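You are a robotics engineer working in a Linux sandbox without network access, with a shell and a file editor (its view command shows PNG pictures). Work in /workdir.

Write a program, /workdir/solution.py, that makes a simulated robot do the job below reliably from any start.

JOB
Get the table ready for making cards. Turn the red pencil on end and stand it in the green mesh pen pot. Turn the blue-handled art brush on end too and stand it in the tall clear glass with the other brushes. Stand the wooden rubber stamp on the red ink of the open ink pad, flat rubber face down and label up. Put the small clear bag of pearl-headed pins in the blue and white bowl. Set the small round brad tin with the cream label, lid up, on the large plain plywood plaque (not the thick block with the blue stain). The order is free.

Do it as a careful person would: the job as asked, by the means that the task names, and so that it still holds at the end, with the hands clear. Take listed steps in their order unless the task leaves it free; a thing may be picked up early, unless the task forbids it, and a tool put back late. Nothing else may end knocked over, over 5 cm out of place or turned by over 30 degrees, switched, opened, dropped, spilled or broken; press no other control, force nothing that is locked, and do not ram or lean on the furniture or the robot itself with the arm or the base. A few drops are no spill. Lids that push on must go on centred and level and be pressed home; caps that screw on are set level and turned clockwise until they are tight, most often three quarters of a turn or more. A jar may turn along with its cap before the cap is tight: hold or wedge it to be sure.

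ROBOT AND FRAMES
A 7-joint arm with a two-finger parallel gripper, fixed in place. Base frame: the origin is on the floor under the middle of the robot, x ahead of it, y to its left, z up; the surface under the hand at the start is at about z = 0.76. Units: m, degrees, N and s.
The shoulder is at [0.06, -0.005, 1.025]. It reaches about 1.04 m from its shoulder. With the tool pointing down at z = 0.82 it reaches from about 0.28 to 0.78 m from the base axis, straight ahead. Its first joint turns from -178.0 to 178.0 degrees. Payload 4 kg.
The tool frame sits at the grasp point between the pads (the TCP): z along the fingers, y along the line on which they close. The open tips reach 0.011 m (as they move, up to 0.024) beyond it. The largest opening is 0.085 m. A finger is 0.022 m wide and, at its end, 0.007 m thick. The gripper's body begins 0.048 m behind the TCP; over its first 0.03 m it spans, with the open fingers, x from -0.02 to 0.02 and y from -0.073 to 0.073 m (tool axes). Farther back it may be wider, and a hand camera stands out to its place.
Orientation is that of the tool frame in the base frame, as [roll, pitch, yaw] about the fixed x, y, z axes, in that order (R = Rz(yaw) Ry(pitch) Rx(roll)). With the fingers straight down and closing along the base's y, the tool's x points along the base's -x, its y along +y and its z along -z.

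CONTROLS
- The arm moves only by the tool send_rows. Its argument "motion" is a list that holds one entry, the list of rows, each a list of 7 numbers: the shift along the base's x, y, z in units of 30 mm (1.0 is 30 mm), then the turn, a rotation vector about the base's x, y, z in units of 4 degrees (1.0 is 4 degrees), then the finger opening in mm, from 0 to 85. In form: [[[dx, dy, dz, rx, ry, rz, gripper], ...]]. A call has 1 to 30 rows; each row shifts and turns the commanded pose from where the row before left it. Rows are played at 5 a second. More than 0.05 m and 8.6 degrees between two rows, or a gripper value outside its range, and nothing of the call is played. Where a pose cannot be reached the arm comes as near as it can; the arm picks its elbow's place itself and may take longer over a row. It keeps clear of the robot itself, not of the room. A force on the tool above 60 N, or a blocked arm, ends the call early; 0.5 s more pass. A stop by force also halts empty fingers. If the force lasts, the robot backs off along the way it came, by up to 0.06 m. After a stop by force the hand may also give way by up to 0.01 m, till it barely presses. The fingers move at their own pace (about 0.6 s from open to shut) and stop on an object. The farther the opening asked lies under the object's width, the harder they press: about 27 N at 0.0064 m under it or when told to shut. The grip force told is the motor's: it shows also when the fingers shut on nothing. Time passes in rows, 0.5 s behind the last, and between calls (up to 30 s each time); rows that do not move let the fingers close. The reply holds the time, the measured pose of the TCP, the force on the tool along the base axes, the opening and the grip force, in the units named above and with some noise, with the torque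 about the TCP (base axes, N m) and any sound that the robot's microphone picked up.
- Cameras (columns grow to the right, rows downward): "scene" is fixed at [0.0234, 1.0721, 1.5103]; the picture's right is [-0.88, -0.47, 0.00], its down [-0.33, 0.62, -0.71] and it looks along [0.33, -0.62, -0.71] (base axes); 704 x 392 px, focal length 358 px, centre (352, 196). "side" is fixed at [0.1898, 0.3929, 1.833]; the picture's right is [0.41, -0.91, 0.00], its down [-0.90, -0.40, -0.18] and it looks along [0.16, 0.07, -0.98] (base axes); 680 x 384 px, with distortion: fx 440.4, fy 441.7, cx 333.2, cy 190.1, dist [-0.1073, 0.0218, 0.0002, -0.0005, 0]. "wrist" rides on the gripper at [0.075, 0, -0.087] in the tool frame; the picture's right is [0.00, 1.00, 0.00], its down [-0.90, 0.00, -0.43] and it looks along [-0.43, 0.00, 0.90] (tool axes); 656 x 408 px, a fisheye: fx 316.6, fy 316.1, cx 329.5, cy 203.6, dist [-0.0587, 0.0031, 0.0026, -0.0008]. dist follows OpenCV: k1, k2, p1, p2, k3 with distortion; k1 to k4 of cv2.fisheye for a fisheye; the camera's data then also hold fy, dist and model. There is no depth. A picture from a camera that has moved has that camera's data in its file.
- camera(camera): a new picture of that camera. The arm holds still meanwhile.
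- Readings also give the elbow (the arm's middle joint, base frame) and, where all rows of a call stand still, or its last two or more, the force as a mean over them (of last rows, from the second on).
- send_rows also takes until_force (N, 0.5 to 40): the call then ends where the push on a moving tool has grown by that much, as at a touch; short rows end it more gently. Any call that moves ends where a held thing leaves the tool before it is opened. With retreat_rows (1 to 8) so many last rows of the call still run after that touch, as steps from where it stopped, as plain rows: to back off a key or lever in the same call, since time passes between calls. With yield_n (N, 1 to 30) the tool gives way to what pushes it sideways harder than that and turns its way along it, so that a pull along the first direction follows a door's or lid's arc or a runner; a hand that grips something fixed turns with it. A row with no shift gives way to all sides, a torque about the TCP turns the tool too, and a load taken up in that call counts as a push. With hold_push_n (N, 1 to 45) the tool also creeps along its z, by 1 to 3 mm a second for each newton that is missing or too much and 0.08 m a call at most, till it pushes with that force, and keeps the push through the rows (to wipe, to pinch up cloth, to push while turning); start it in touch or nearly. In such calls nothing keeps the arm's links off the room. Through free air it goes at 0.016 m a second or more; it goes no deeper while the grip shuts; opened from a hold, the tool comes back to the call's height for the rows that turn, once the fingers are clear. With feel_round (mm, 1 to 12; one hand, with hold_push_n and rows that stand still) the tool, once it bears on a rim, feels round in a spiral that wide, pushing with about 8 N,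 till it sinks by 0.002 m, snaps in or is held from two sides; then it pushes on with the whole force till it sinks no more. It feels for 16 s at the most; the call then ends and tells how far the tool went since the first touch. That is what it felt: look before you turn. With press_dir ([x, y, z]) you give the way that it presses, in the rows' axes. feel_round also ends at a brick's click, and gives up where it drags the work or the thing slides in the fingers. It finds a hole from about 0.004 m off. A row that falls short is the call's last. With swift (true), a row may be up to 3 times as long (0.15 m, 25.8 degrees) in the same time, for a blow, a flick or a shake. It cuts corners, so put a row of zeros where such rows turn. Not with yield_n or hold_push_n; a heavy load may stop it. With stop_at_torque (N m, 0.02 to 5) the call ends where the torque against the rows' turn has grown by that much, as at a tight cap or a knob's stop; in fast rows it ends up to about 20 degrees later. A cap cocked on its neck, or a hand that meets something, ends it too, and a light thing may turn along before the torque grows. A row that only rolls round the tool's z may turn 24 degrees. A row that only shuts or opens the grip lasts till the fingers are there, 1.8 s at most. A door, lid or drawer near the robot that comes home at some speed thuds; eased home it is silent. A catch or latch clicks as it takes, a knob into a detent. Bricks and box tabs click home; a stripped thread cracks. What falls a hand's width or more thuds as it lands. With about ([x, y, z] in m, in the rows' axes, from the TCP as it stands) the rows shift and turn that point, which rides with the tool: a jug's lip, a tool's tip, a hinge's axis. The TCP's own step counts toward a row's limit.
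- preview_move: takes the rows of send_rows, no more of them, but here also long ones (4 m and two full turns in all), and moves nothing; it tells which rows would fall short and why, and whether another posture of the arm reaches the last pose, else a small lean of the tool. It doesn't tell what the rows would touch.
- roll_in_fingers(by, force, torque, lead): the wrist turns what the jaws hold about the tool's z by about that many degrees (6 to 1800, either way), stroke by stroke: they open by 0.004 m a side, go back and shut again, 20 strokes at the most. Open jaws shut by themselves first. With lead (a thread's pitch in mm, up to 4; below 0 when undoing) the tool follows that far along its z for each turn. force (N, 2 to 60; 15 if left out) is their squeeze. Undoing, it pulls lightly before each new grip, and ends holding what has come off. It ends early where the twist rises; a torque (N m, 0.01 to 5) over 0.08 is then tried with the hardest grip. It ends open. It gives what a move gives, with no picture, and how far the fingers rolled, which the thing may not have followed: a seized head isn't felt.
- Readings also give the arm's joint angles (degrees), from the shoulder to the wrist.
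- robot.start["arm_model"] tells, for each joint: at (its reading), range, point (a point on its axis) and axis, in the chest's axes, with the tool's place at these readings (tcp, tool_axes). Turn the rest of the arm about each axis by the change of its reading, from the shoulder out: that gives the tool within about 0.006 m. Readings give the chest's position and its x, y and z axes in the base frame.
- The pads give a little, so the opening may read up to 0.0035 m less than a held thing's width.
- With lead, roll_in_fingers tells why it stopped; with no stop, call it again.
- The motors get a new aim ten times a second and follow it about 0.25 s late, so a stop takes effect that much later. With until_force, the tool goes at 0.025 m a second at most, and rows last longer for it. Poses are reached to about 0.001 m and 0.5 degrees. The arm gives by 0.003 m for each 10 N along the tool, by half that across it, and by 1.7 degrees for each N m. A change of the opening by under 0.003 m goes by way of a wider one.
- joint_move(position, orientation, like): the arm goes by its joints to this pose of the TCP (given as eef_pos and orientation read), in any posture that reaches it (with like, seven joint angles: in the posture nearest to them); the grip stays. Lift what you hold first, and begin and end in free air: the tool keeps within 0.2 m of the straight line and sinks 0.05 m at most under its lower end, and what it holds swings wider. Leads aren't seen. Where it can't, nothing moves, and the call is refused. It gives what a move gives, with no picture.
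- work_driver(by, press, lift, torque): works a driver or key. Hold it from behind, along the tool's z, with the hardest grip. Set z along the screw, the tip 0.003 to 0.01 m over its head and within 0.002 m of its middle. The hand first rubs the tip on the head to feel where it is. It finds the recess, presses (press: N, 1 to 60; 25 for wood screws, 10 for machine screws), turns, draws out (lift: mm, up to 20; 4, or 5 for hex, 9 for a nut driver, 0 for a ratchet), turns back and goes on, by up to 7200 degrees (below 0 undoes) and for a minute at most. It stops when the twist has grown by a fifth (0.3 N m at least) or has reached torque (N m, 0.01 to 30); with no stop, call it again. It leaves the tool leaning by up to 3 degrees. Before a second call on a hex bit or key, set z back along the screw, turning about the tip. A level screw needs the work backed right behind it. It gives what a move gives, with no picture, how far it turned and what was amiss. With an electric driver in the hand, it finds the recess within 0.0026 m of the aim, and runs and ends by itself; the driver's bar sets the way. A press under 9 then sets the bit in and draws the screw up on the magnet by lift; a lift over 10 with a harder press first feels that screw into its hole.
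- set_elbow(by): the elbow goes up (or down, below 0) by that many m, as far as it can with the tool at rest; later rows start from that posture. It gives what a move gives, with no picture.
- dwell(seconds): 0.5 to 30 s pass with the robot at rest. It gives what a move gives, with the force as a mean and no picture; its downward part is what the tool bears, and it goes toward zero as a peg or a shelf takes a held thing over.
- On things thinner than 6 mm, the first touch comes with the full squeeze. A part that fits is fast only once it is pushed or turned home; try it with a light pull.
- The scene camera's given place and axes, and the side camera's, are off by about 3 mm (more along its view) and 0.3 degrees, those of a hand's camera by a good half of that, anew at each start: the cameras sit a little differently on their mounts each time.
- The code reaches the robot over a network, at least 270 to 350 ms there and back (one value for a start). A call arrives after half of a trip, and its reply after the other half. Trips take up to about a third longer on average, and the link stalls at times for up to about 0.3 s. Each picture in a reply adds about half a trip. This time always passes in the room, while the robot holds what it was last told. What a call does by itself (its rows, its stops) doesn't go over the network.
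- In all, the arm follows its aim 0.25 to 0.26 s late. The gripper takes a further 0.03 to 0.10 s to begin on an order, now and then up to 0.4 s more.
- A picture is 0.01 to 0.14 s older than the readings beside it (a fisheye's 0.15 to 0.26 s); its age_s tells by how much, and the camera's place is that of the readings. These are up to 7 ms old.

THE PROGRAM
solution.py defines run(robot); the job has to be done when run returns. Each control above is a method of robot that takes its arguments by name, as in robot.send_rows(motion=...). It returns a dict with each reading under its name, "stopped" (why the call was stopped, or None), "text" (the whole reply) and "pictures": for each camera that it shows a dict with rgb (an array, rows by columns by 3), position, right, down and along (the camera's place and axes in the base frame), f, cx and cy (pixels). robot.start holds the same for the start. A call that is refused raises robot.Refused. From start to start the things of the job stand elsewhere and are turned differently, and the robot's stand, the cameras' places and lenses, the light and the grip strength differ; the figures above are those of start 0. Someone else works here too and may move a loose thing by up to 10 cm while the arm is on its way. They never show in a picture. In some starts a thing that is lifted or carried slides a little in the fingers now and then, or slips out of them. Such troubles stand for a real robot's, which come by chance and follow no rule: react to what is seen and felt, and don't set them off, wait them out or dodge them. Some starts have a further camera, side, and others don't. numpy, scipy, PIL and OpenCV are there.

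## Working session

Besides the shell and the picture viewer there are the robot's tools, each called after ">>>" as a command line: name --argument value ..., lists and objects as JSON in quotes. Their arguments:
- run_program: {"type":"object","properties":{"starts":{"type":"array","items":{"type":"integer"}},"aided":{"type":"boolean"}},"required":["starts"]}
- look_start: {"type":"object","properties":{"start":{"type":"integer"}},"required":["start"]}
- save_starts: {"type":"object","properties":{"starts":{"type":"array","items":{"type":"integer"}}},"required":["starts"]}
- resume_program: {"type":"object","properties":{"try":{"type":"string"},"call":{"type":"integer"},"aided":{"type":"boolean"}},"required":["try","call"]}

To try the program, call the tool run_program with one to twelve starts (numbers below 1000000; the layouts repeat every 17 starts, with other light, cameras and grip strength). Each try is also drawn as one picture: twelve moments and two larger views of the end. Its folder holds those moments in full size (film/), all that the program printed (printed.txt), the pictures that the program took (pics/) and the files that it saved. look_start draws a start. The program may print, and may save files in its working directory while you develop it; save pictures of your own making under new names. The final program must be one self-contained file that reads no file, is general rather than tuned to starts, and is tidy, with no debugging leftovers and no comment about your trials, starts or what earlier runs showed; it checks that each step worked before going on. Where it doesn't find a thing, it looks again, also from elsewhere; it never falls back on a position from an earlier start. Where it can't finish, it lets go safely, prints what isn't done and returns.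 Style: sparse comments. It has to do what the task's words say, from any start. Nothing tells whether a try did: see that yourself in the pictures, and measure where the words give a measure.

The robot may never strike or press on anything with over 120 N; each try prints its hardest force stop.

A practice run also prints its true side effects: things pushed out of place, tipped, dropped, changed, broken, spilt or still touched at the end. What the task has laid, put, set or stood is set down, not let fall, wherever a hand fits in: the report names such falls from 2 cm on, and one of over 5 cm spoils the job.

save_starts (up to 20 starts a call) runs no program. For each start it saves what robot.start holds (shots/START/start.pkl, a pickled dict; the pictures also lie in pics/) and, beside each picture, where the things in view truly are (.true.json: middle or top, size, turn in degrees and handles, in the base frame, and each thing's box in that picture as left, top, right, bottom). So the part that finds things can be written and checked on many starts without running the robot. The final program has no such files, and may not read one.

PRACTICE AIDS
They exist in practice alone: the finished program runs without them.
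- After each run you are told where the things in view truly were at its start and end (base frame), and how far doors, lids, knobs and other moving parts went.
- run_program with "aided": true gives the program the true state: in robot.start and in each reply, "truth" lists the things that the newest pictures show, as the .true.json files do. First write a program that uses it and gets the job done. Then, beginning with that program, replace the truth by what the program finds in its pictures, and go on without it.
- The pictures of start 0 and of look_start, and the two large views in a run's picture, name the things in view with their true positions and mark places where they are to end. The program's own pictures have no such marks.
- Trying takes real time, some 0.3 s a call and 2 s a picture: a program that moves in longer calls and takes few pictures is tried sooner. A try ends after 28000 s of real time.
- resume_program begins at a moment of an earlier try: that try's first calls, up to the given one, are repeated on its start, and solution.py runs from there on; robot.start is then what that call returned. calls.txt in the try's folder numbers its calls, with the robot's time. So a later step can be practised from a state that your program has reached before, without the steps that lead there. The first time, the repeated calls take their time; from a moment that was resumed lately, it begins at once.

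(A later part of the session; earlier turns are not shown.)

```bash
cd /workdir; cat src/d_pilot.py src/e_plan.py
```

```text
# ---------------------------------------------------------------- moving

class Pilot:
    """Moves the hand and keeps the latest readings."""

    def __init__(self, robot):
        self.robot = robot
        self.arm = Arm(robot.start)
        self.aim = OPEN
        self.note(robot.start)

    def note(self, reply):
        if "eef_pos" in reply:
            matrix = Rotation.from_euler("xyz", reply["orientation"], degrees=True).as_matrix()
            self.pose = pose_of(reply["eef_pos"], matrix)
            self.width = reply["grip_width"]
            self.force, self.time = np.array(reply["ft_force"]), reply.get('time_s')  # dev
            self.q = np.radians(reply["joint angles"])
        return reply.get("stopped")

    def rows(self, poses):
        poses = np.vstack([self.pose, poses])
        matrices = axes(poses)
        turns = Rotation.from_matrix(matrices[1:] @ np.swapaxes(matrices[:-1], 1, 2)).as_rotvec(degrees=True)
        return np.column_stack([np.diff(poses[:, :3], axis=0) / 0.03, turns / 4,
                                np.full(len(turns), 1000 * self.aim)]).tolist()

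    def play(self, poses, **options):
        """Follows the poses; returns why it stopped early, if it did."""
        for part in np.array_split(poses, -(-len(poses) // 30)):
            reply = self.robot.send_rows(motion=[self.rows(part)], **options)
            stopped = self.note(reply)
            if stopped:
                return stopped
            if "out of reach" in reply["text"] or np.linalg.norm(self.pose[:3] - part[-1, :3]) > 0.02:
                print('DBG', len(part), part[-1].round(3), self.pose.round(3), np.degrees(self.q).round(), [l[40:] for l in reply['text'].splitlines() if 'out of' in l])  # dev
                raise FellShort("the arm fell short")
        return None

    def near(self, goal):
        goal = np.array(goal, float)
        goal[3] = self.pose[3] + wrap(goal[3] - self.pose[3])
        return goal

    def follow(self, poses):
        stopped = self.play(poses)
        if stopped:
            raise Trouble(f"a move was stopped ({stopped})")

    def move(self, *goals, step=0.03, turn=6.0):
        self.follow(sampled([self.pose] + [self.near(goal) for goal in goals], step, turn))

    def feel(self, goal, force=4.0, step=0.004):
        """Moves toward the goal until something is touched, and tells whether it was."""
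        stopped = self.play(sampled([self.pose, self.near(goal)], step, 3.0), until_force=force)
        if stopped: print('     feel:', stopped, (self.pose - self.near(goal))[:3].round(4), self.force)  # dev
        return bool(stopped)

    def land(self, goal, force):
        """Lowers the hand till it touches near the goal; returns how far above the goal that was, or None."""
        touched = (self.feel(shifted(goal, 0.005 * UP), force + 1)
                   or self.feel(shifted(goal, -0.014 * UP), force, 0.0012))
        return self.pose[2] - goal[2] if touched else None

    def fingers(self, width, rows=1):
        aims = np.linspace(self.width, width, rows + 1)[1:]
        self.aim = width
        self.note(self.robot.send_rows(motion=[[[0, 0, 0, 0, 0, 0, 1000 * min(w, OPEN)] for w in aims]]))

    def reaches(self, waypoints):
        poses = sampled([self.pose] + list(waypoints), 0.12, 25.0)
        try:
            return "fall short" not in self.robot.preview_move(motion=[self.rows(poses)])["text"]
        except self.robot.Refused:
            return False

    def jump(self, pose, q):
        orientation = Rotation.from_matrix(axes(pose)).as_euler("xyz", degrees=True)
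        try:
            stopped = self.note(self.robot.joint_move(position=pose[:3].tolist(), orientation=orientation.tolist(),
                                                      like=np.degrees(q).tolist()))
        except self.robot.Refused:
            print('DBG refused', sys.exc_info()[1])  # dev
            return False
        if stopped:
            raise Trouble(f"a move was stopped ({stopped})")
        return True


# ---------------------------------------------------------------- choosing grips and ways to set down

GRIP_STATION = {"brush": 0.069, "pencil": 0.054}
BAG_GRIP = {"bag": (0, 0.013, 0.01), "bag on its back": (0, -0.012, 0.022), "bag on its face": (0, -0.009, 0.006)}


@dataclass
class Option:
    """A chain of poses that leads from free air to a grip or a release."""
    poses: np.ndarray
    opening: float
    cost: float
    width: float = 0.0

    def __post_init__(self):
        self.poses[:, 3] = self.poses[0, 3] + wrap(self.poses[:, 3] - self.poses[0, 3])


def above(pose, back=0.045, up=0.045):
    return shifted(pose, up * UP - back * axes(pose)[:, 2])


def viewpoint(camera, head, tilt):
    return pose_with(CAMERA, np.array(camera, float), head, tilt)


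def viewpoints(thing, tall):
    """The places to look at a thing from close by; those from which `tall` points hide it cost more."""
    height = {"glass": 0.45, "pot": 0.34}.get(thing.name, 0.29 if thing.name in LENGTH else 0.26)
    options = []
    for back, turn, more in product((0.13, 0.19) if thing.name == "glass" else (-0.03, 0.02, 0.08, 0.14, 0.2),
                                    (0, -45, 45), (0, 0.07, 0.14)):
        head, middle = outward(thing.at) + turn, thing.at + HEIGHT[thing.name] * UP
        camera = thing.at - back * level(head) + (height + more) * UP
        tilt = 16 + np.degrees(np.arctan2(back, camera[2] - middle[2]))
        hidden = tall.gaps(line(middle, camera)).min() < 0.02
        options.append(Option(viewpoint(camera, head, tilt)[None], OPEN,
                              8 * abs(back - 0.02) + abs(turn) / 70 + 10 * more + 2 * hidden))
    return options


def grip_at(point, head, tilt, width, opening, cost):
    """A grip whose lowest finger corner comes to the height of `point`, with the pads astride it."""
    sin, cos = np.sin(np.radians(tilt)), np.cos(np.radians(tilt))
    if width < 0.02:
        local = np.array([-0.011 * np.clip(tilt / 20, -1, 1), 0, tip_reach(width)])
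        rise = (0.011 - abs(local[0])) * abs(sin)
    else:
        local = np.array([-0.004 * sin, 0, tip_reach(width) - 0.009])
        rise = 0.009 * cos + (0.011 - abs(local[0])) * abs(sin)
    pose = pose_with(local, point + rise * UP, head, tilt)
    return Option(np.array([above(pose), above(pose, 0.015, 0.015), pose]), opening, cost, width)


def rolling_grips(thing):
    """Grips at a steep slant, with which the hand can roll a fallen stamp toward its y."""
    width, options = 0.062, []
    for turn, tilt in ((90, 52), (90, 58), (-90, -32), (-90, -38)):
        pose = pose_with((tip_reach(width) - 0.002) * UP, thing.at + middle_of(thing.form), thing.yaw + turn, tilt)
        options.append(Option(np.array([above(pose), above(pose, 0.015, 0.015), pose]), OPEN, 0, width))
    return options


def pinches(thing):
    """Where the pads can take a thing: point, head, width, opening, cost, and how far off the point they may be."""
    name, at, yaw = thing.name, thing.at, thing.yaw
    if name == "stamp":
        (length, width, _), low = np.ptp(SHAPE[thing.form], axis=0), at + 2 * middle_of(thing.form) - 0.021 * UP
        return [(low, yaw + 90 * k, length, OPEN, 1, 0.008) if k % 2 else
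                (low, yaw + 90 * k, width, width + 0.026, 0, 0.022) for k in range(4)]
    if name == "tin":
        return [(at + 0.005 * UP, outward(at) + turn, 0.071, OPEN, abs(turn) / 60, 0) for turn in range(-90, 91, 15)]
    if name == "bag":
        ends, slope = thing.place(np.array([BAG_GRIP[thing.form], (0, 0.008, 0.003)]))
        return [(ends, yaw + 90 * k, 0.06, OPEN, 0, 0.012) if k % 2 else (slope, yaw + 90 * k, 0.043, 0.078, 3, 0.02)
                for k in range(4) if k % 2 or thing.form == name]
    return [(at + 0.001 * UP, yaw + turn, 0.008, 0.03, 0, LENGTH[name] / 2 - 0.02) for turn in (0, 180)]


def grips(thing, flat=False):
    """The ways to take a thing; `flat` ones only serve to lay it down elsewhere."""
    name, yaw = thing.name, thing.yaw
    if thing.form in ROLLED and not flat:
        return rolling_grips(thing)
    if name not in LENGTH:
        return [grip_at(point, head, tilt, width, opening, cost + abs(tilt - 15) / 40)
                for point, head, width, opening, cost, _ in pinches(thing) for tilt in (0, 8, 15, 22, 30, 38, 46)]
    if flat:
        return [grip_at(thing.place(np.array([station, 0, 0.001])), yaw + turn, tilt, 0.008, 0.03,
                        20 * abs(station - 0.01) + tilt / 30)
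                for station in (-0.035, -0.01, 0.01, 0.035) for turn in (0, 180) for tilt in (0, 20, 35)]
    ends, best = ((1,), 55) if name == "brush" else ((1, -1), 48)
    return [grip_at(thing.place(np.array([end * GRIP_STATION[name], 0, 0.001])), yaw + 90 + 90 * end, best + more,
                    0.008, 0.03, abs(more) / 10 + 0.2 * (end > 0)) for end in ends for more in (-6, -3, 0, 4)]


def cramped_grips(thing):
    """Grips off the middle, high up and at any slant, to get a thing out of a tight spot."""
    rises = (0,) if thing.name in LENGTH else (0, 0.012)
    return [grip_at(point + off * level(head) + rise * UP, head, tilt, width, min(opening, width + 0.018),
                    cost / 3 + 0.5 * abs(off) / (play or 1) + 60 * rise + abs(tilt - 15) / 80)
            for point, head, width, opening, cost, play in pinches(thing)
            for off, rise, tilt in product(np.unique(np.linspace(-play, play, 7)), rises, range(-30, 60, 8))]


def upright(ahead, lean, top):
    """A rod's frame: on end with its end `top` up, leaning by the level vector `lean` (radians)."""
    x = top * unit(UP + lean)
    y = unit(np.cross(x, level(ahead)))
    return np.column_stack([x, y, np.cross(x, y)])


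def top_end(hold):
    return 1.0 if hold.matrix[0, 0] + hold.matrix[2, 0] < 0 else -1.0


def foot_of(hold):
    return np.array([-top_end(hold) * LENGTH[hold.name] / 2, 0, HEIGHT[hold.name] / 2])


def free_side(glass):
    """The level direction in which the mouth of the glass is farthest from the brushes in it."""
    standing = glass.contents[glass.contents[:, 2] > 0.13]
    if not len(standing):
        return -level(outward(glass.at))
    sides = level(np.arange(0, 360, 10.0))
    gaps = np.linalg.norm(0.018 * sides[:, None, :2] - standing[:, :2], axis=2)
    return sides[np.argmax(gaps.min(1) + 0.3 * gaps.mean(1))]


def standings(hold, holder):
    """The ways to stand a held rod in its holder, where it ends leaning lightly toward the rim.

    The hand turns about the rod on the way down, so that it can end beside what stands there already.
    """
    top, foot, options = top_end(hold), foot_of(hold), []
    glass = holder.name == "glass"
    free, height = free_side(holder), HEIGHT[holder.name]
    for turn in range(-120, 121, 8):
        first, last = outward(holder.at) + np.clip(turn, -48, 48), outward(holder.at) + turn
        side, offset, lean = (free, 0.006, 0.09) if glass else (level(last), 0.021, 0.1)
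        stages = ((0.006, height + 0.028, first, 0), (0.006, 0.55 * height, last, 0),
                  (offset, FLOOR[holder.name], last, lean))
        mouth, inside, down = (hold.pose_for(foot, holder.at + out * side + z * UP, upright(ahead, slope * side, top))
                               for out, z, ahead, slope in stages)
        entries = [0.1 * UP, *(0.05 * level(first + np.array([180, 90, -90])))] if glass else [0.01 * UP]
        for entry in entries:
            porch = shifted(mouth, entry)
            gate = shifted(porch, -(0.06 if glass else 0.04) * level(first))
            options.append(Option(np.array([gate, porch, mouth, inside, down]), hold.width + 0.016,
                                  abs(turn) / 160 + 3 * entry[2]))
    return options


def settings(hold, spot, yaws, cost=0.0, tips=(0,)):
    """The ways to set a held thing down level at a spot, or tipped by a few degrees about the jaws' line."""
    options = []
    for yaw in yaws:
        for tip in tips:
            pose = hold.pose_for(np.zeros(3), spot, spin(yaw))
            pose = pose_with(hold.at, spot + abs(tip) * 0.0004 * UP, pose[3], pose[4] + tip, pose[5])
            hover = shifted(above(pose, 0.02, 0.055), -0.03 * (hold.name != "bag") * level(pose[3]))
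            options.append(Option(np.array([hover, above(pose, 0.003, 0.02), pose]), min(OPEN, hold.width + 0.016),
                                  cost + abs(tip) / 20 + abs(wrap(pose[3] - outward(spot))) / 120))
    return options


def placings(hold, target):
    if hold.name in LENGTH:
        return standings(hold, target)
    spot = target.at + FLOOR[target.name] * UP
    if hold.name == "stamp":
        return [option for skew in (0, -6, 6, -12, 12)
                for option in settings(hold, spot, target.yaw + skew + np.array([0, 180]), abs(skew) / 8)]
    ahead = outward(spot) - bearing(hold.matrix[0])
    return settings(hold, spot, ahead + np.arange(-75, 76, 15), tips=(0, -12, 12, 24) if hold.name == "bag" else (0,))
```

```bash
cd /workdir; for s in 324 325 327; do echo == $s; cat runs/024_start$s/dev.txt | cut -c1-260 | grep -v "^ *feel" | head -90; done; grep -c "unwind\|ease\|shift" runs/024*/dev.txt
```

```text
== 324
[5]      camera [ 3.6  1.6 -2. ] 0.4
[5]      find stamp ('stamp', [0.634, 0.407, 0.76, 28.193], 1.0, 1.0, 0.96)
[5]      find pad ('pad', [0.762, 0.324, 0.76, 301.684], 1.0, 1.0, 0.91)
[5]      find tin ('tin', [0.606, 0.522, 0.76, 0.0], 1.0, 1.0, 0.63)
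[5]      find plaque ('plaque', [0.213, 0.428, 0.76, 86.252], 1.0, 1.0, 0.53)
[5]      find bag ('bag', [0.496, 0.526, 0.76, 31.336], 1.0, 1.0, 2.24)
[5]      find bowl ('bowl', [0.406, 0.78, 0.76, 0.0], 1.0, 1.0, 0.32)
[5]      find brush ('brush', [0.393, 0.182, 0.76, 85.171], 1.0, 1.0, 1.95)
[5]      find glass ('glass', [0.529, 0.155, 0.76, 0.0], 1.0, 1.0, 0.44)
[5]      find pencil ('pencil', [0.247, 0.32, 0.76, 161.001], 1.0, 1.0, 2.35)
[5]      find pot ('pot', [0.463, 0.383, 0.76, 0.0], 1.0, 1.0, 0.55)
[6]      refresh stamp ([0.636, 0.407, 0.76, 28.193], 1.0, 1.0, 1.61, 1.3)
[6]    grip stamp [  0.637   0.405   0.788 118.193  22.      0.   ] 1.77 56.5
[7]      refresh stamp ([0.635, 0.406, 0.76, 27.701], 1.0, 1.0, 1.65, 1.2)
[8]      refresh stamp ([0.634, 0.406, 0.76, 28.193], 1.0, 1.0, 1.59, 0.4)
[9]      refresh stamp ([0.635, 0.407, 0.76, 27.536], 1.0, 1.0, 1.36, 0.5)
[9]      width stamp 0.0622 [0.5 0.2 1.9] tilt 21.9
[9]    way [ 0.76   0.323  0.804 31.684 21.9    0.   ] 0.36 [ 43.  58.  48.  63. -54.  57.  37.]
[10]      refresh pad ([0.763, 0.323, 0.76, 301.494], 1.0, 0.64, 1.48, 1.6)
[11]      refresh pad ([0.764, 0.323, 0.76, 301.778], 1.0, 0.43, 1.31, 0.3)
[11]      feel: stopped in row 9: the force on the tool changed by as much as was asked; the commanded pose now lies on the row's line, as far along as the tool got [ 0.0006 -0.      0.014 ] [ 0.5 -0.5  0.2]
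[11]      landed stamp -1.1102230246251565e-16
[12]      refresh pad ([0.763, 0.324, 0.76, 301.967], 1.0, 0.46, 1.32, 0.4)
[13]      refresh pad ([0.764, 0.323, 0.76, 301.542], 1.0, 1.0, 1.57, 0.2)
[13]      refresh stamp ([0.764, 0.323, 0.774, -57.545], 1.0, 1.0, 1.68, 0.3)
[13]      offsets stamp [0.0321 0.0169]
[14]      refresh tin ([0.607, 0.522, 0.76, 0.0], 1.0, 1.0, 0.96, 1.3)
[14]    grip tin [ 0.607  0.522  0.783 43.655 15.     0.   ] 0.0 109.8
[15]      refresh tin ([0.607, 0.522, 0.76, 0.0], 1.0, 1.0, 1.04, 0.2)
[16]      refresh tin ([0.607, 0.522, 0.76, 0.0], 1.0, 1.0, 0.75, 0.0)
[17]      refresh tin ([0.607, 0.522, 0.76, 0.0], 1.0, 1.0, 0.52, 0.0)
[17]      width tin 0.0724 [-0.5  0.  -0.8] tilt 14.9
[17]    way [ 0.212  0.427  0.793 70.38  14.9   -0.2  ] 0.0 [ 80.  21.  13. 123. -14.  22.  14.]
[18]      refresh plaque ([0.213, 0.427, 0.76, 86.331], 1.0, 0.57, 0.94, 1.0)
[19]      refresh plaque ([0.213, 0.427, 0.76, 86.649], 1.0, 0.38, 0.95, 0.8)
[19]      feel: stopped in row 5: the force on the tool changed by as much as was asked; the commanded pose now lies on the row's line, as far along as the tool got [-0.0008  0.0004  0.0141] [-1.7 -0.7  0.8]
[19]      landed tin 0.00010056851814699286
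[20]      refresh plaque ([0.214, 0.427, 0.76, 87.047], 1.0, 0.45, 0.9, 1.0)
[21]      refresh plaque ([0.212, 0.427, 0.76, 86.808], 1.0, 0.72, 0.77, 1.7)
[21]      refresh tin ([0.212, 0.427, 0.769, 26.745], 1.0, 1.0, 0.58, 0.4)
[21]      offsets tin [0.0363 0.036 ]
[22]      refresh bag ([0.498, 0.525, 0.76, 31.734], 1.0, 1.0, 2.57, 2.0)
[22]    grip bag [  0.492   0.534   0.792 121.734  22.      0.   ] 2.37 161.0
[23]      refresh bag ([0.495, 0.524, 0.76, 34.391], 1.0, 1.0, 2.36, 2.4)
[24]      refresh bag ([0.496, 0.522, 0.76, 35.055], 1.0, 1.0, 2.33, 1.8)
[25]      refresh bag ([0.497, 0.523, 0.76, 34.656], 1.0, 1.0, 2.16, 0.5)
[25]      width bag 0.0614 [-0.1  1.1 -0.2] tilt 21.9
[25]    way [ 0.408  0.785  0.82  66.083 33.9   -0.1  ] 2.16 [ 70.  62.  14.  43. -16.  43.   7.]
[26]      refresh bowl ([0.407, 0.781, 0.76, 0.0], 1.0, 0.41, 0.81, 1.6)
[27]      refresh bowl ([0.406, 0.781, 0.76, 0.0], 1.0, 0.46, 0.9, 0.4)
[27]      feel: stopped in row 11: the force on the tool changed by as much as was asked; the commanded pose now lies on the row's line, as far along as the tool got [ 0.0008 -0.      0.0126] [ 0.6 -0.2  2.1]
[27]      landed bag -0.0014029578638585782
[28]      refresh bowl ([0.406, 0.781, 0.76, 0.0], 1.0, 0.46, 0.95, 0.1)
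[29]      refresh bowl ([0.406, 0.78, 0.76, 0.0], 1.0, 1.0, 0.63, 0.5)
[29]      filled 0.45
[32]      refresh glass ([0.531, 0.155, 0.76, 0.0], 1.0, 1.0, 0.58, 1.3)
[32]      heads [[-0.015, -0.025, 0.22], [-0.001, -0.029, 0.22], [0.034, -0.014, 0.22]]
[32]      unwind [141. -18.  99. 122.  28.  48. -29.]
[32]      swing 1
[33]      refresh brush ([0.395, 0.184, 0.76, 85.477], 1.0, 1.0, 2.71, 2.5)
[33]    shift brush 1.66 [ 0.   -0.06  0.   60.  ] 0.0
[34]      refresh brush ([0.396, 0.183, 0.76, 84.611], 1.0, 1.0, 2.73, 0.8)
[35]      refresh brush ([0.395, 0.184, 0.76, 85.796], 1.0, 0.95, 2.6, 1.6)
[35]      feel: stopped in row 8: the force on the tool changed by as much as was asked; the commanded pose now lies on the row's line, as far along as the tool got [ 0.0009 -0.0003  0.0123] [ 0.  -0.4  0.7]
[36]      refresh brush ([0.395, 0.185, 0.76, 85.185], 1.0, 0.93, 2.79, 1.1)
[36]      width brush 0.0093 [ 0.  -0.4  0.2] tilt 0.3
[36]      feel: stopped in row 7: the force on the tool changed by as much as was asked; the commanded pose now lies on the row's line, as far along as the tool got [0.0007 0.0008 0.0143] [0.3 0.3 1.2]
[36]      landed brush 0.00030134496557765456
[37]      refresh brush ([0.399, 0.123, 0.76, 146.204], 1.0, 1.0, 2.48, 3.0)
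[37]    grip brush [  0.33    0.169   0.784 326.204  55.      0.   ] 0.78 286.0
[38]      refresh brush ([0.401, 0.121, 0.76, 145.287], 1.0, 1.0, 2.75, 3.3)
[39]      refresh brush ([0.401, 0.121, 0.76, 145.796], 1.0, 1.0, 2.77, 0.3)
[39]      feel: stopped in row 8: the force on the tool changed by as much as was asked; the commanded pose now lies on the row's line, as far along as the tool got [ 0.0001 -0.0002  0.0123] [-0.4  1.3  1.1]
[40]      refresh brush ([0.401, 0.121, 0.76, 146.204], 1.0, 1.0, 1.86, 0.0)
[40]      width brush 0.0068 [ 0.1 -1.1 -0.3] tilt 55.1
[40]    way [  0.512   0.192   0.966 127.416 -39.823   1.875] 0.45 [84.  9. 32. 92. 31. 77. 91.]
[41]      brush slide 0.002 1.0 2.56 2.15
[41]      refresh glass ([0.528, 0.154, 0.76, 0.0], 1.0, 0.69, 0.46, 3.1)
[42]      brush slide 0.001 1.0 2.62 2.31
[42]      refresh glass ([0.528, 0.154, 0.76, 0.0], 1.0, 0.72, 0.58, 0.2)
[43]      brush slide 0.002 0.5 2.67 2.42
[43]      refresh glass ([0.528, 0.154, 0.76, 0.0], 1.0, 0.88, 0.67, 0.5)
[44]      refresh glass ([0.529, 0.156, 0.76, 0.0], 1.0, 0.81, 0.63, 1.2)
[44]      feel: stopped in row 9: the force on the tool changed by as much as was asked; the commanded pose now lies on the row's line, as far along as the tool got [0.0005 0.0003 0.0118] [-0.5  0.1  0.6]
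[44]      landed brush -0.0021502636507580997
[45]      refresh glass ([0.529, 0.156, 0.76, 0.0], 1.0, 0.84, 0.38, 0.2)
[46]      refresh glass ([0.531, 0.155, 0.76, 0.0], 1.0, 1.0, 0.51, 2.3)
[46]      standing brush 0.68 [[0.01, 0.016, 0.013], [-0.022, 0.022, 0.236]]
[47]      refresh pencil ([0.25, 0.32, 0.76, 160.734], 1.0, 1.0, 2.7, 2.4)
[47]    grip pencil [  0.188   0.342   0.786 340.734  48.      0.   ] 2.45 363.0
== 325
[5]      camera [-1.   0.2 -0.1] 0.39
[5]      find stamp ('stamp', [0.441, 0.21, 0.76, 181.825], 1.0, 1.0, 0.78)
[5]      find pad ('pad', [0.614, 0.295, 0.76, 225.04], 1.0, 1.0, 1.15)
[5]      find tin ('tin', [0.606, 0.472, 0.76, 0.0], 1.0, 1.0, 0.6)
[5]      find plaque ('plaque', [0.371, 0.537, 0.76, 85.855], 1.0, 1.0, 0.43)
[5]      find bag ('bag', [0.465, 0.573, 0.76, 280.93], 1.0, 1.0, 2.21)
[5]      find bowl ('bowl', [0.382, 0.771, 0.76, 0.0], 1.0, 1.0, 0.28)
[5]      find brush ('brush', [0.303, 0.162, 0.76, 280.204], 0.76, 1.0, 1.76)
[5]      find glass ('glass', [0.537, 0.112, 0.76, 0.0], 1.0, 1.0, 0.48)
[5]      find pencil ('pencil', [0.294, 0.394, 0.76, 331.734], 1.0, 1.0, 2.31)
[5]      find pot ('pot', [0.448, 0.391, 0.76, 0.0], 0.78, 1.0, 0.49)
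[6]      refresh stamp ([0.442, 0.21, 0.76, 182.482], 1.0, 1.0, 1.61, 0.8)
[6]    grip stamp [  0.439   0.21    0.793 362.482  15.      0.   ] 0.5 54.0
[7]      refresh stamp ([0.443, 0.21, 0.76, 2.464], 1.0, 1.0, 1.58, 1.2)
[8]      refresh stamp ([0.442, 0.21, 0.76, 182.811], 1.0, 1.0, 1.51, 0.9)
[9]      refresh stamp ([0.442, 0.211, 0.76, 182.318], 1.0, 1.0, 1.48, 0.5)
[9]      width stamp 0.032 [0.4 0.2 0.4] tilt 14.9
[9]    way [ 0.613  0.294  0.807 45.04  14.9    0.2  ] 0.51 [ 54.  46.  53.  88. -54.  58.  59.]
[10]      refresh pad ([0.614, 0.297, 0.76, 224.567], 1.0, 0.54, 1.68, 1.3)
[11]      refresh pad ([0.614, 0.296, 0.76, 224.898], 1.0, 0.33, 1.57, 0.5)
[11]      feel: stopped in row 6: the force on the tool changed by as much as was asked; the commanded pose now lies on the row's line, as far along as the tool got [-0.0003 -0.0003  0.014 ] [0.1 0.2 0.8]
[11]      landed stamp -5.838437084904058e-06
[12]      refresh pad ([0.613, 0.296, 0.76, 225.324], 1.0, 0.46, 1.61, 0.6)
[13]      refresh pad ([0.614, 0.295, 0.76, 225.04], 1.0, 1.0, 1.58, 1.1)
[13]      refresh stamp ([0.613, 0.297, 0.774, 45.073], 1.0, 1.0, 1.67, 0.5)
[13]      offsets stamp [0.0312 0.0174]
[14]      refresh tin ([0.606, 0.473, 0.76, 0.0], 1.0, 1.0, 0.83, 0.9)
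[14]    grip tin [ 0.606  0.472  0.783 40.858 15.     0.   ] 0.33 104.2
[15]      refresh tin ([0.607, 0.473, 0.76, 0.0], 1.0, 1.0, 1.01, 0.7)
[16]      refresh tin ([0.606, 0.473, 0.76, 0.0], 1.0, 1.0, 0.81, 0.7)
[17]      refresh tin ([0.606, 0.473, 0.76, 0.0], 1.0, 1.0, 0.63, 0.3)
[17]      width tin 0.0725 [-1.4 -0.9  2.3] tilt 15.1
[17]    way [ 0.37   0.537  0.792 59.953 15.1   -0.4  ] 0.0 [ 90.  46.  53.  92. -50.  51.  39.]
[18]      refresh plaque ([0.369, 0.538, 0.76, 85.855], 1.0, 0.57, 0.84, 2.0)
[19]      refresh plaque ([0.369, 0.539, 0.76, 85.616], 1.0, 0.38, 0.92, 0.4)
[19]      feel: stopped in row 7: the force on the tool changed by as much as was asked; the commanded pose now lies on the row's line, as far along as the tool got [0.0006 0.0002 0.0143] [ 0.4 -0.5  1. ]
[19]      landed tin 0.00030665767058479787
[20]      refresh plaque ([0.369, 0.539, 0.76, 86.49], 1.0, 0.41, 0.88, 0.5)
[21]      refresh plaque ([0.37, 0.539, 0.76, 86.173], 1.0, 0.71, 0.71, 0.5)
[21]      refresh tin ([0.369, 0.54, 0.769, 19.09], 1.0, 1.0, 0.59, 1.1)
[21]      offsets tin [0.0365 0.0371]
[22]      refresh bag ([0.465, 0.574, 0.76, 284.383], 1.0, 1.0, 2.66, 1.4)
[22]    grip bag [  0.476   0.577   0.791 374.383  15.      0.   ] 1.97 151.1
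[23]      refresh bag ([0.464, 0.573, 0.76, 286.141], 1.0, 1.0, 2.38, 1.7)
[24]      refresh bag ([0.491, 0.624, 0.76, 291.484], 1.0, 1.0, 2.68, 57.8)
[24] !!! bag: things have been moved
[25]      refresh bag ([0.49, 0.623, 0.76, 291.984], 1.0, 1.0, 2.67, 1.0)
[25]    grip bag [  0.501   0.628   0.791 381.984  15.      0.   ] 1.97 168.8
[26]      refresh bag ([0.489, 0.622, 0.76, 293.711], 1.0, 1.0, 2.34, 2.1)
[27]      refresh bag ([0.49, 0.623, 0.76, 294.008], 1.0, 1.0, 2.24, 1.4)
[28]      refresh bag ([0.489, 0.623, 0.76, 293.609], 1.0, 1.0, 2.18, 1.3)
[28]      width bag 0.0614 [ 0.6 -1.3  1.5] tilt 15.2
[28]    way [ 0.383  0.775  0.821 67.345 27.2   -0.1  ] 1.77 [ 81.  68.  56.  36. -58.  64.  18.]
[29]      refresh bowl ([0.382, 0.772, 0.76, 0.0], 1.0, 0.46, 0.72, 1.4)
[30]      refresh bowl ([0.382, 0.772, 0.76, 0.0], 1.0, 0.65, 0.65, 0.6)
[30]      feel: stopped in row 9: the force on the tool changed by as much as was asked; the commanded pose now lies on the row's line, as far along as the tool got [0.0001 0.0008 0.0127] [ 0.  -0.2  0.8]
[30]      landed bag -0.0012774101777969227
[31]      refresh bowl ([0.381, 0.772, 0.76, 0.0], 1.0, 0.45, 0.94, 0.9)
[32]      refresh bowl ([0.381, 0.772, 0.76, 0.0], 1.0, 1.0, 0.53, 0.6)
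[32]      filled 0.35
[35]      refresh glass ([0.537, 0.112, 0.76, 0.0], 1.0, 1.0, 0.56, 0.3)
[35]      heads [[0.027, 0.014, 0.22], [0.017, 0.026, 0.22], [-0.021, 0.031, 0.22]]
[36]      refresh brush ([0.304, 0.161, 0.76, 280.407], 1.0, 1.0, 2.71, 1.0)
[36]    grip brush [  0.319   0.08    0.784 460.407  55.      0.   ] 0.25 234.7
[37]      refresh brush ([0.303, 0.164, 0.76, 280.815], 1.0, 1.0, 2.47, 3.2)
[38]      refresh brush ([0.303, 0.164, 0.76, 281.273], 1.0, 1.0, 2.47, 0.9)
[38]      feel: stopped in row 9: the force on the tool changed by as much as was asked; the commanded pose now lies on the row's line, as far along as the tool got [0.0004 0.0004 0.0123] [-0.2 -0.5  1.2]
[39]      refresh brush ([0.302, 0.164, 0.76, 279.389], 1.0, 1.0, 2.63, 1.1)
[39]      width brush 0.007 [ 0.5 -0.1  0.2] tilt 55.1
[39]    way [   0.516    0.083    0.967 -162.134  -37.435   -5.445] 0.05 [123. -56.  34. 114.  63.  98. 121.]
[40]      brush slide 0.001 0.0 2.57 2.46
[40]      refresh glass ([0.535, 0.112, 0.76, 0.0], 1.0, 0.65, 0.4, 2.2)
[41]      brush slide 0.001 0.0 2.66 2.54
[41]      refresh glass ([0.536, 0.112, 0.76, 0.0], 1.0, 0.7, 0.51, 1.0)
[42]      brush slide 0.001 0.0 2.69 2.62
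[42]      refresh glass ([0.536, 0.111, 0.76, 0.0], 1.0, 0.72, 0.63, 1.0)
[43]      refresh glass ([0.536, 0.112, 0.76, 0.0], 1.0, 0.79, 0.69, 0.8)
[43]      feel: stopped in row 7: the force on the tool changed by as much as was asked; the commanded pose now lies on the row's line, as far along as the tool got [-0.0005  0.0007  0.0133] [-0.3 -0.4  0.3]
[43]      landed brush -0.0007422589542149804
[44]      refresh glass ([0.536, 0.112, 0.76, 0.0], 1.0, 0.81, 0.48, 0.0)
[45]      refresh glass ([0.537, 0.112, 0.76, 0.0], 1.0, 1.0, 0.53, 1.4)
[45]      standing brush 0.15 [[0.016, -0.008, 0.013], [-0.026, -0.03, 0.233]]
[48]      refresh glass ([0.537, 0.112, 0.76, 0.0], 1.0, 1.0, 0.53, 0.0)
[48]      standing brush 0.13 [[0.016, -0.008, 0.013], [-0.026, -0.03, 0.233]]
[48]      standing brush 0.47 [[0.01, -0.014, 0.013], [-0.027, -0.022, 0.235]]
[48]      unwind [175. -20. 104. 125.  40.  36. -38.]
[48]      swing 1
[49]      refresh pencil ([0.295, 0.395, 0.76, 331.534], 1.0, 1.0, 2.82, 0.9)
[49]    grip pencil [  0.238   0.426   0.786 331.534  48.      0.   ] 0.08 322.4
[50]      refresh pencil ([0.297, 0.395, 0.76, 331.534], 1.0, 1.0, 2.69, 1.5)
== 327
[5]      camera [-1.4 -1.6 -1.4] 0.48
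[5]      find stamp ('stamp', [0.469, 0.22, 0.76, 88.85], 1.0, 1.0, 1.05)
[5]      find pad ('pad', [0.675, 0.279, 0.76, 92.974], 1.0, 1.0, 1.24)
[5]      find tin ('tin', [0.605, 0.471, 0.76, 0.0], 1.0, 1.0, 0.69)
[5]      find plaque ('plaque', [0.237, 0.519, 0.76, 101.299], 1.0, 1.0, 0.55)
[5]      find bag ('bag', [0.484, 0.439, 0.76, 116.914], 1.0, 1.0, 2.34)
[5]      find bowl ('bowl', [0.386, 0.696, 0.76, 0.0], 1.0, 1.0, 0.45)
[5]      find brush ('brush', [0.318, 0.284, 0.76, 83.847], 1.0, 1.0, 1.97)
[5]      find glass ('glass', [0.515, 0.13, 0.76, 0.0], 1.0, 1.0, 0.57)
[5]      find pencil ('pencil', [0.393, 0.3, 0.76, 78.466], 1.0, 1.0, 2.45)
[5]      find pot ('pot', [0.49, 0.306, 0.76, 0.0], 1.0, 1.0, 0.7)
[6]      refresh stamp ([0.469, 0.22, 0.76, 90.0], 1.0, 1.0, 1.69, 0.9)
[6]    grip stamp [ 0.469  0.22   0.791 90.     0.     0.   ] 3.71 56.3
[7]      refresh stamp ([0.47, 0.221, 0.76, 90.0], 1.0, 1.0, 1.58, 0.5)
[8]      refresh stamp None
[9]      refresh stamp None
[9]      width stamp 0.0002 [-0.1 -0.4 -0.4] tilt 0.4
[9] !!! stamp: the fingers missed the stamp
[10]      refresh stamp ([0.39, 0.164, 0.76, 91.314], 1.0, 1.0, 1.53, 97.8)
[11]      refresh stamp ([0.388, 0.163, 0.76, 91.971], 1.0, 1.0, 1.68, 1.9)
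[11]    grip stamp [  0.388   0.166   0.793 271.971  15.      0.   ] 1.18 106.9
[12]      refresh stamp ([0.39, 0.164, 0.76, 91.971], 1.0, 1.0, 1.67, 2.3)
[13]      refresh stamp ([0.39, 0.163, 0.76, 92.299], 1.0, 1.0, 1.67, 0.6)
[14]      refresh stamp ([0.391, 0.163, 0.76, 92.299], 1.0, 1.0, 1.65, 0.3)
[14]      width stamp 0.032 [ 0.3 -0.7 -0.1] tilt 15.2
[14]    way [ 0.676  0.275  0.806 92.974 15.2    0.3  ] 1.18 [ 16.  54.   3.  52. -18.  72.  84.]
[15]      refresh pad ([0.676, 0.279, 0.76, 93.494], 1.0, 0.51, 1.71, 1.2)
[16]      refresh pad ([0.677, 0.279, 0.76, 92.88], 1.0, 0.32, 1.62, 0.3)
[16]      feel: stopped in row 8: the force on the tool changed by as much as was asked; the commanded pose now lies on the row's line, as far along as the tool got [0.0009 0.0002 0.0142] [0.7 1.  0.3]
[16]      landed stamp 0.00019293787626462056
[17]      refresh pad ([0.677, 0.279, 0.76, 93.258], 1.0, 0.48, 1.54, 0.5)
[18]      refresh pad ([0.676, 0.28, 0.76, 92.785], 1.0, 0.87, 1.57, 1.0)
[18]      refresh stamp ([0.676, 0.28, 0.774, 93.121], 1.0, 1.0, 1.69, 2.1)
[18]      offsets stamp [0.0317 0.0165]
[19]      refresh tin ([0.606, 0.471, 0.76, 0.0], 1.0, 1.0, 0.97, 1.4)
[19]    grip tin [ 0.605  0.471  0.783 40.801 15.     0.   ] 0.0 173.3
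[20]      refresh tin ([0.605, 0.473, 0.76, 0.0], 1.0, 1.0, 1.01, 1.4)
[21]      refresh tin ([0.606, 0.473, 0.76, 0.0], 1.0, 1.0, 0.73, 0.7)
[22]      refresh tin ([0.606, 0.473, 0.76, 0.0], 1.0, 1.0, 0.47, 0.0)
[22]      width tin 0.0727 [ 1.  -0.2  0.9] tilt 15.1
[22]    way [ 0.236  0.518  0.793 71.211 15.1   -0.1  ] 0.0 [ 81.  30.  14. 106. -15.  30.  14.]
[23]      refresh plaque ([0.235, 0.519, 0.76, 100.663], 1.0, 0.57, 0.83, 1.5)
[24]      refresh plaque ([0.235, 0.519, 0.76, 100.633], 1.0, 0.38, 0.88, 0.4)
[24]      feel: stopped in row 8: the force on the tool changed by as much as was asked; the commanded pose now lies on the row's line, as far along as the tool got [-0.0006  0.0001  0.0139] [ 0.8 -0.1 -0.1]
[24]      landed tin -0.00010085118542535465
[25]      refresh plaque ([0.236, 0.52, 0.76, 101.855], 1.0, 0.41, 0.85, 1.2)
[26]      refresh plaque ([0.236, 0.52, 0.76, 101.219], 1.0, 0.72, 0.68, 0.7)
[26]      refresh tin ([0.234, 0.519, 0.769, 0.0], 1.0, 1.0, 0.8, 0.8)
[26]      offsets tin [0.0369 0.0374]
[27]      refresh bag ([0.483, 0.44, 0.76, 119.172], 1.0, 1.0, 2.81, 2.1)
[27]    grip bag [  0.473   0.435   0.791 209.172  15.      0.   ] 2.12 221.6
[28]      refresh bag ([0.487, 0.44, 0.76, 120.633], 1.0, 1.0, 2.58, 4.1)
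[29]      refresh bag ([0.488, 0.44, 0.76, 116.016], 1.0, 1.0, 2.43, 1.3)
[30]      refresh bag ([0.488, 0.44, 0.76, 120.398], 1.0, 1.0, 2.36, 0.6)
[30]      width bag 0.0623 [0.4 0.4 0.5] tilt 14.9
[30]    way [ 0.388  0.702  0.821 64.916 26.9    0.   ] 1.8 [ 69.  52.   9.  59. -11.  42.   6.]
[31]      refresh bowl ([0.385, 0.697, 0.76, 0.0], 1.0, 0.44, 0.99, 1.5)
[32]      refresh bowl ([0.385, 0.697, 0.76, 0.0], 1.0, 0.55, 0.8, 0.3)
[32]      feel: stopped in row 9: the force on the tool changed by as much as was asked; the commanded pose now lies on the row's line, as far along as the tool got [-0.0008  0.0004  0.0127] [ 0.5 -0.2  1.5]
[32]      landed bag -0.0012754613152087257
[33]      refresh bowl ([0.385, 0.697, 0.76, 0.0], 1.0, 0.46, 1.0, 0.6)
[34]      refresh bowl ([0.385, 0.697, 0.76, 0.0], 1.0, 1.0, 0.9, 0.3)
[34]      filled 0.52
[37]      refresh glass ([0.515, 0.132, 0.76, 0.0], 1.0, 1.0, 0.42, 2.0)
[37]      heads [[0.014, -0.026, 0.22], [0.027, -0.016, 0.22], [0.032, 0.022, 0.221]]
[37]      unwind [162. -15. 104. 122.  23.  47. -23.]
[37]      swing 1
[38]      refresh brush ([0.317, 0.285, 0.76, 83.796], 1.0, 1.0, 2.77, 1.3)
[38]    shift brush 1.32 [-0.06  0.    0.   30.  ] 0.0
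[39]      refresh brush ([0.317, 0.284, 0.76, 83.287], 1.0, 1.0, 2.81, 1.3)
[40]      refresh brush ([0.318, 0.284, 0.76, 83.694], 1.0, 1.0, 2.76, 0.8)
[40]      feel: stopped in row 9: the force on the tool changed by as much as was asked; the commanded pose now lies on the row's line, as far along as the tool got [-0.0001  0.0004  0.012 ] [-0.1 -0.1 -0.1]
[41]      refresh brush ([0.318, 0.284, 0.76, 83.542], 1.0, 1.0, 2.69, 0.0)
[41]      width brush 0.0086 [-0.5  0.2  0.6] tilt 0.1
[41]      feel: stopped in row 7: the force on the tool changed by as much as was asked; the commanded pose now lies on the row's line, as far along as the tool got [-0.0002 -0.0007  0.0139] [ 0.2 -0.4  0.7]
[41]      landed brush -0.00010005696612758186
[42]      refresh brush ([0.255, 0.285, 0.76, 114.617], 1.0, 1.0, 2.75, 2.1)
[42]    grip brush [  0.22    0.36    0.784 294.617  55.      0.   ] 0.38 345.5
[43]      refresh brush ([0.258, 0.285, 0.76, 113.389], 1.0, 1.0, 2.7, 3.2)
[44]      refresh brush ([0.257, 0.285, 0.76, 113.593], 1.0, 1.0, 2.71, 0.7)
[44]      feel: stopped in row 7: the force on the tool changed by as much as was asked; the commanded pose now lies on the row's line, as far along as the tool got [-0.0001  0.0008  0.0124] [-0.5  0.1 -0.1]
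[45]      refresh brush ([0.258, 0.285, 0.76, 113.898], 1.0, 1.0, 2.45, 0.8)
[45]      width brush 0.0068 [-0.5 -1.7 -0.3] tilt 54.9
[45]    way [  0.474   0.14    0.966 163.702 -40.214  -0.989] 0.2 [ 108.   57.  140.  108.  -45.   82. -168.]
[46]      brush slide 0.001 -0.5 2.49 2.28
[46]      refresh glass ([0.517, 0.13, 0.76, 0.0], 1.0, 0.68, 0.68, 2.3)
[47]      brush slide 0.001 0.0 2.49 2.43
[47]      refresh glass ([0.516, 0.13, 0.76, 0.0], 1.0, 0.74, 0.74, 0.3)
[48]      brush slide 0.001 0.0 2.75 2.57
[48]      refresh glass ([0.517, 0.13, 0.76, 0.0], 1.0, 0.74, 0.72, 0.3)
runs/024_start314/dev.txt:1
runs/024_start322/dev.txt:2
runs/024_start323/dev.txt:3
runs/024_start324/dev.txt:2
runs/024_start325/dev.txt:1
runs/024_start326/dev.txt:2
runs/024_start327/dev.txt:5
runs/024_start328/dev.txt:2
```

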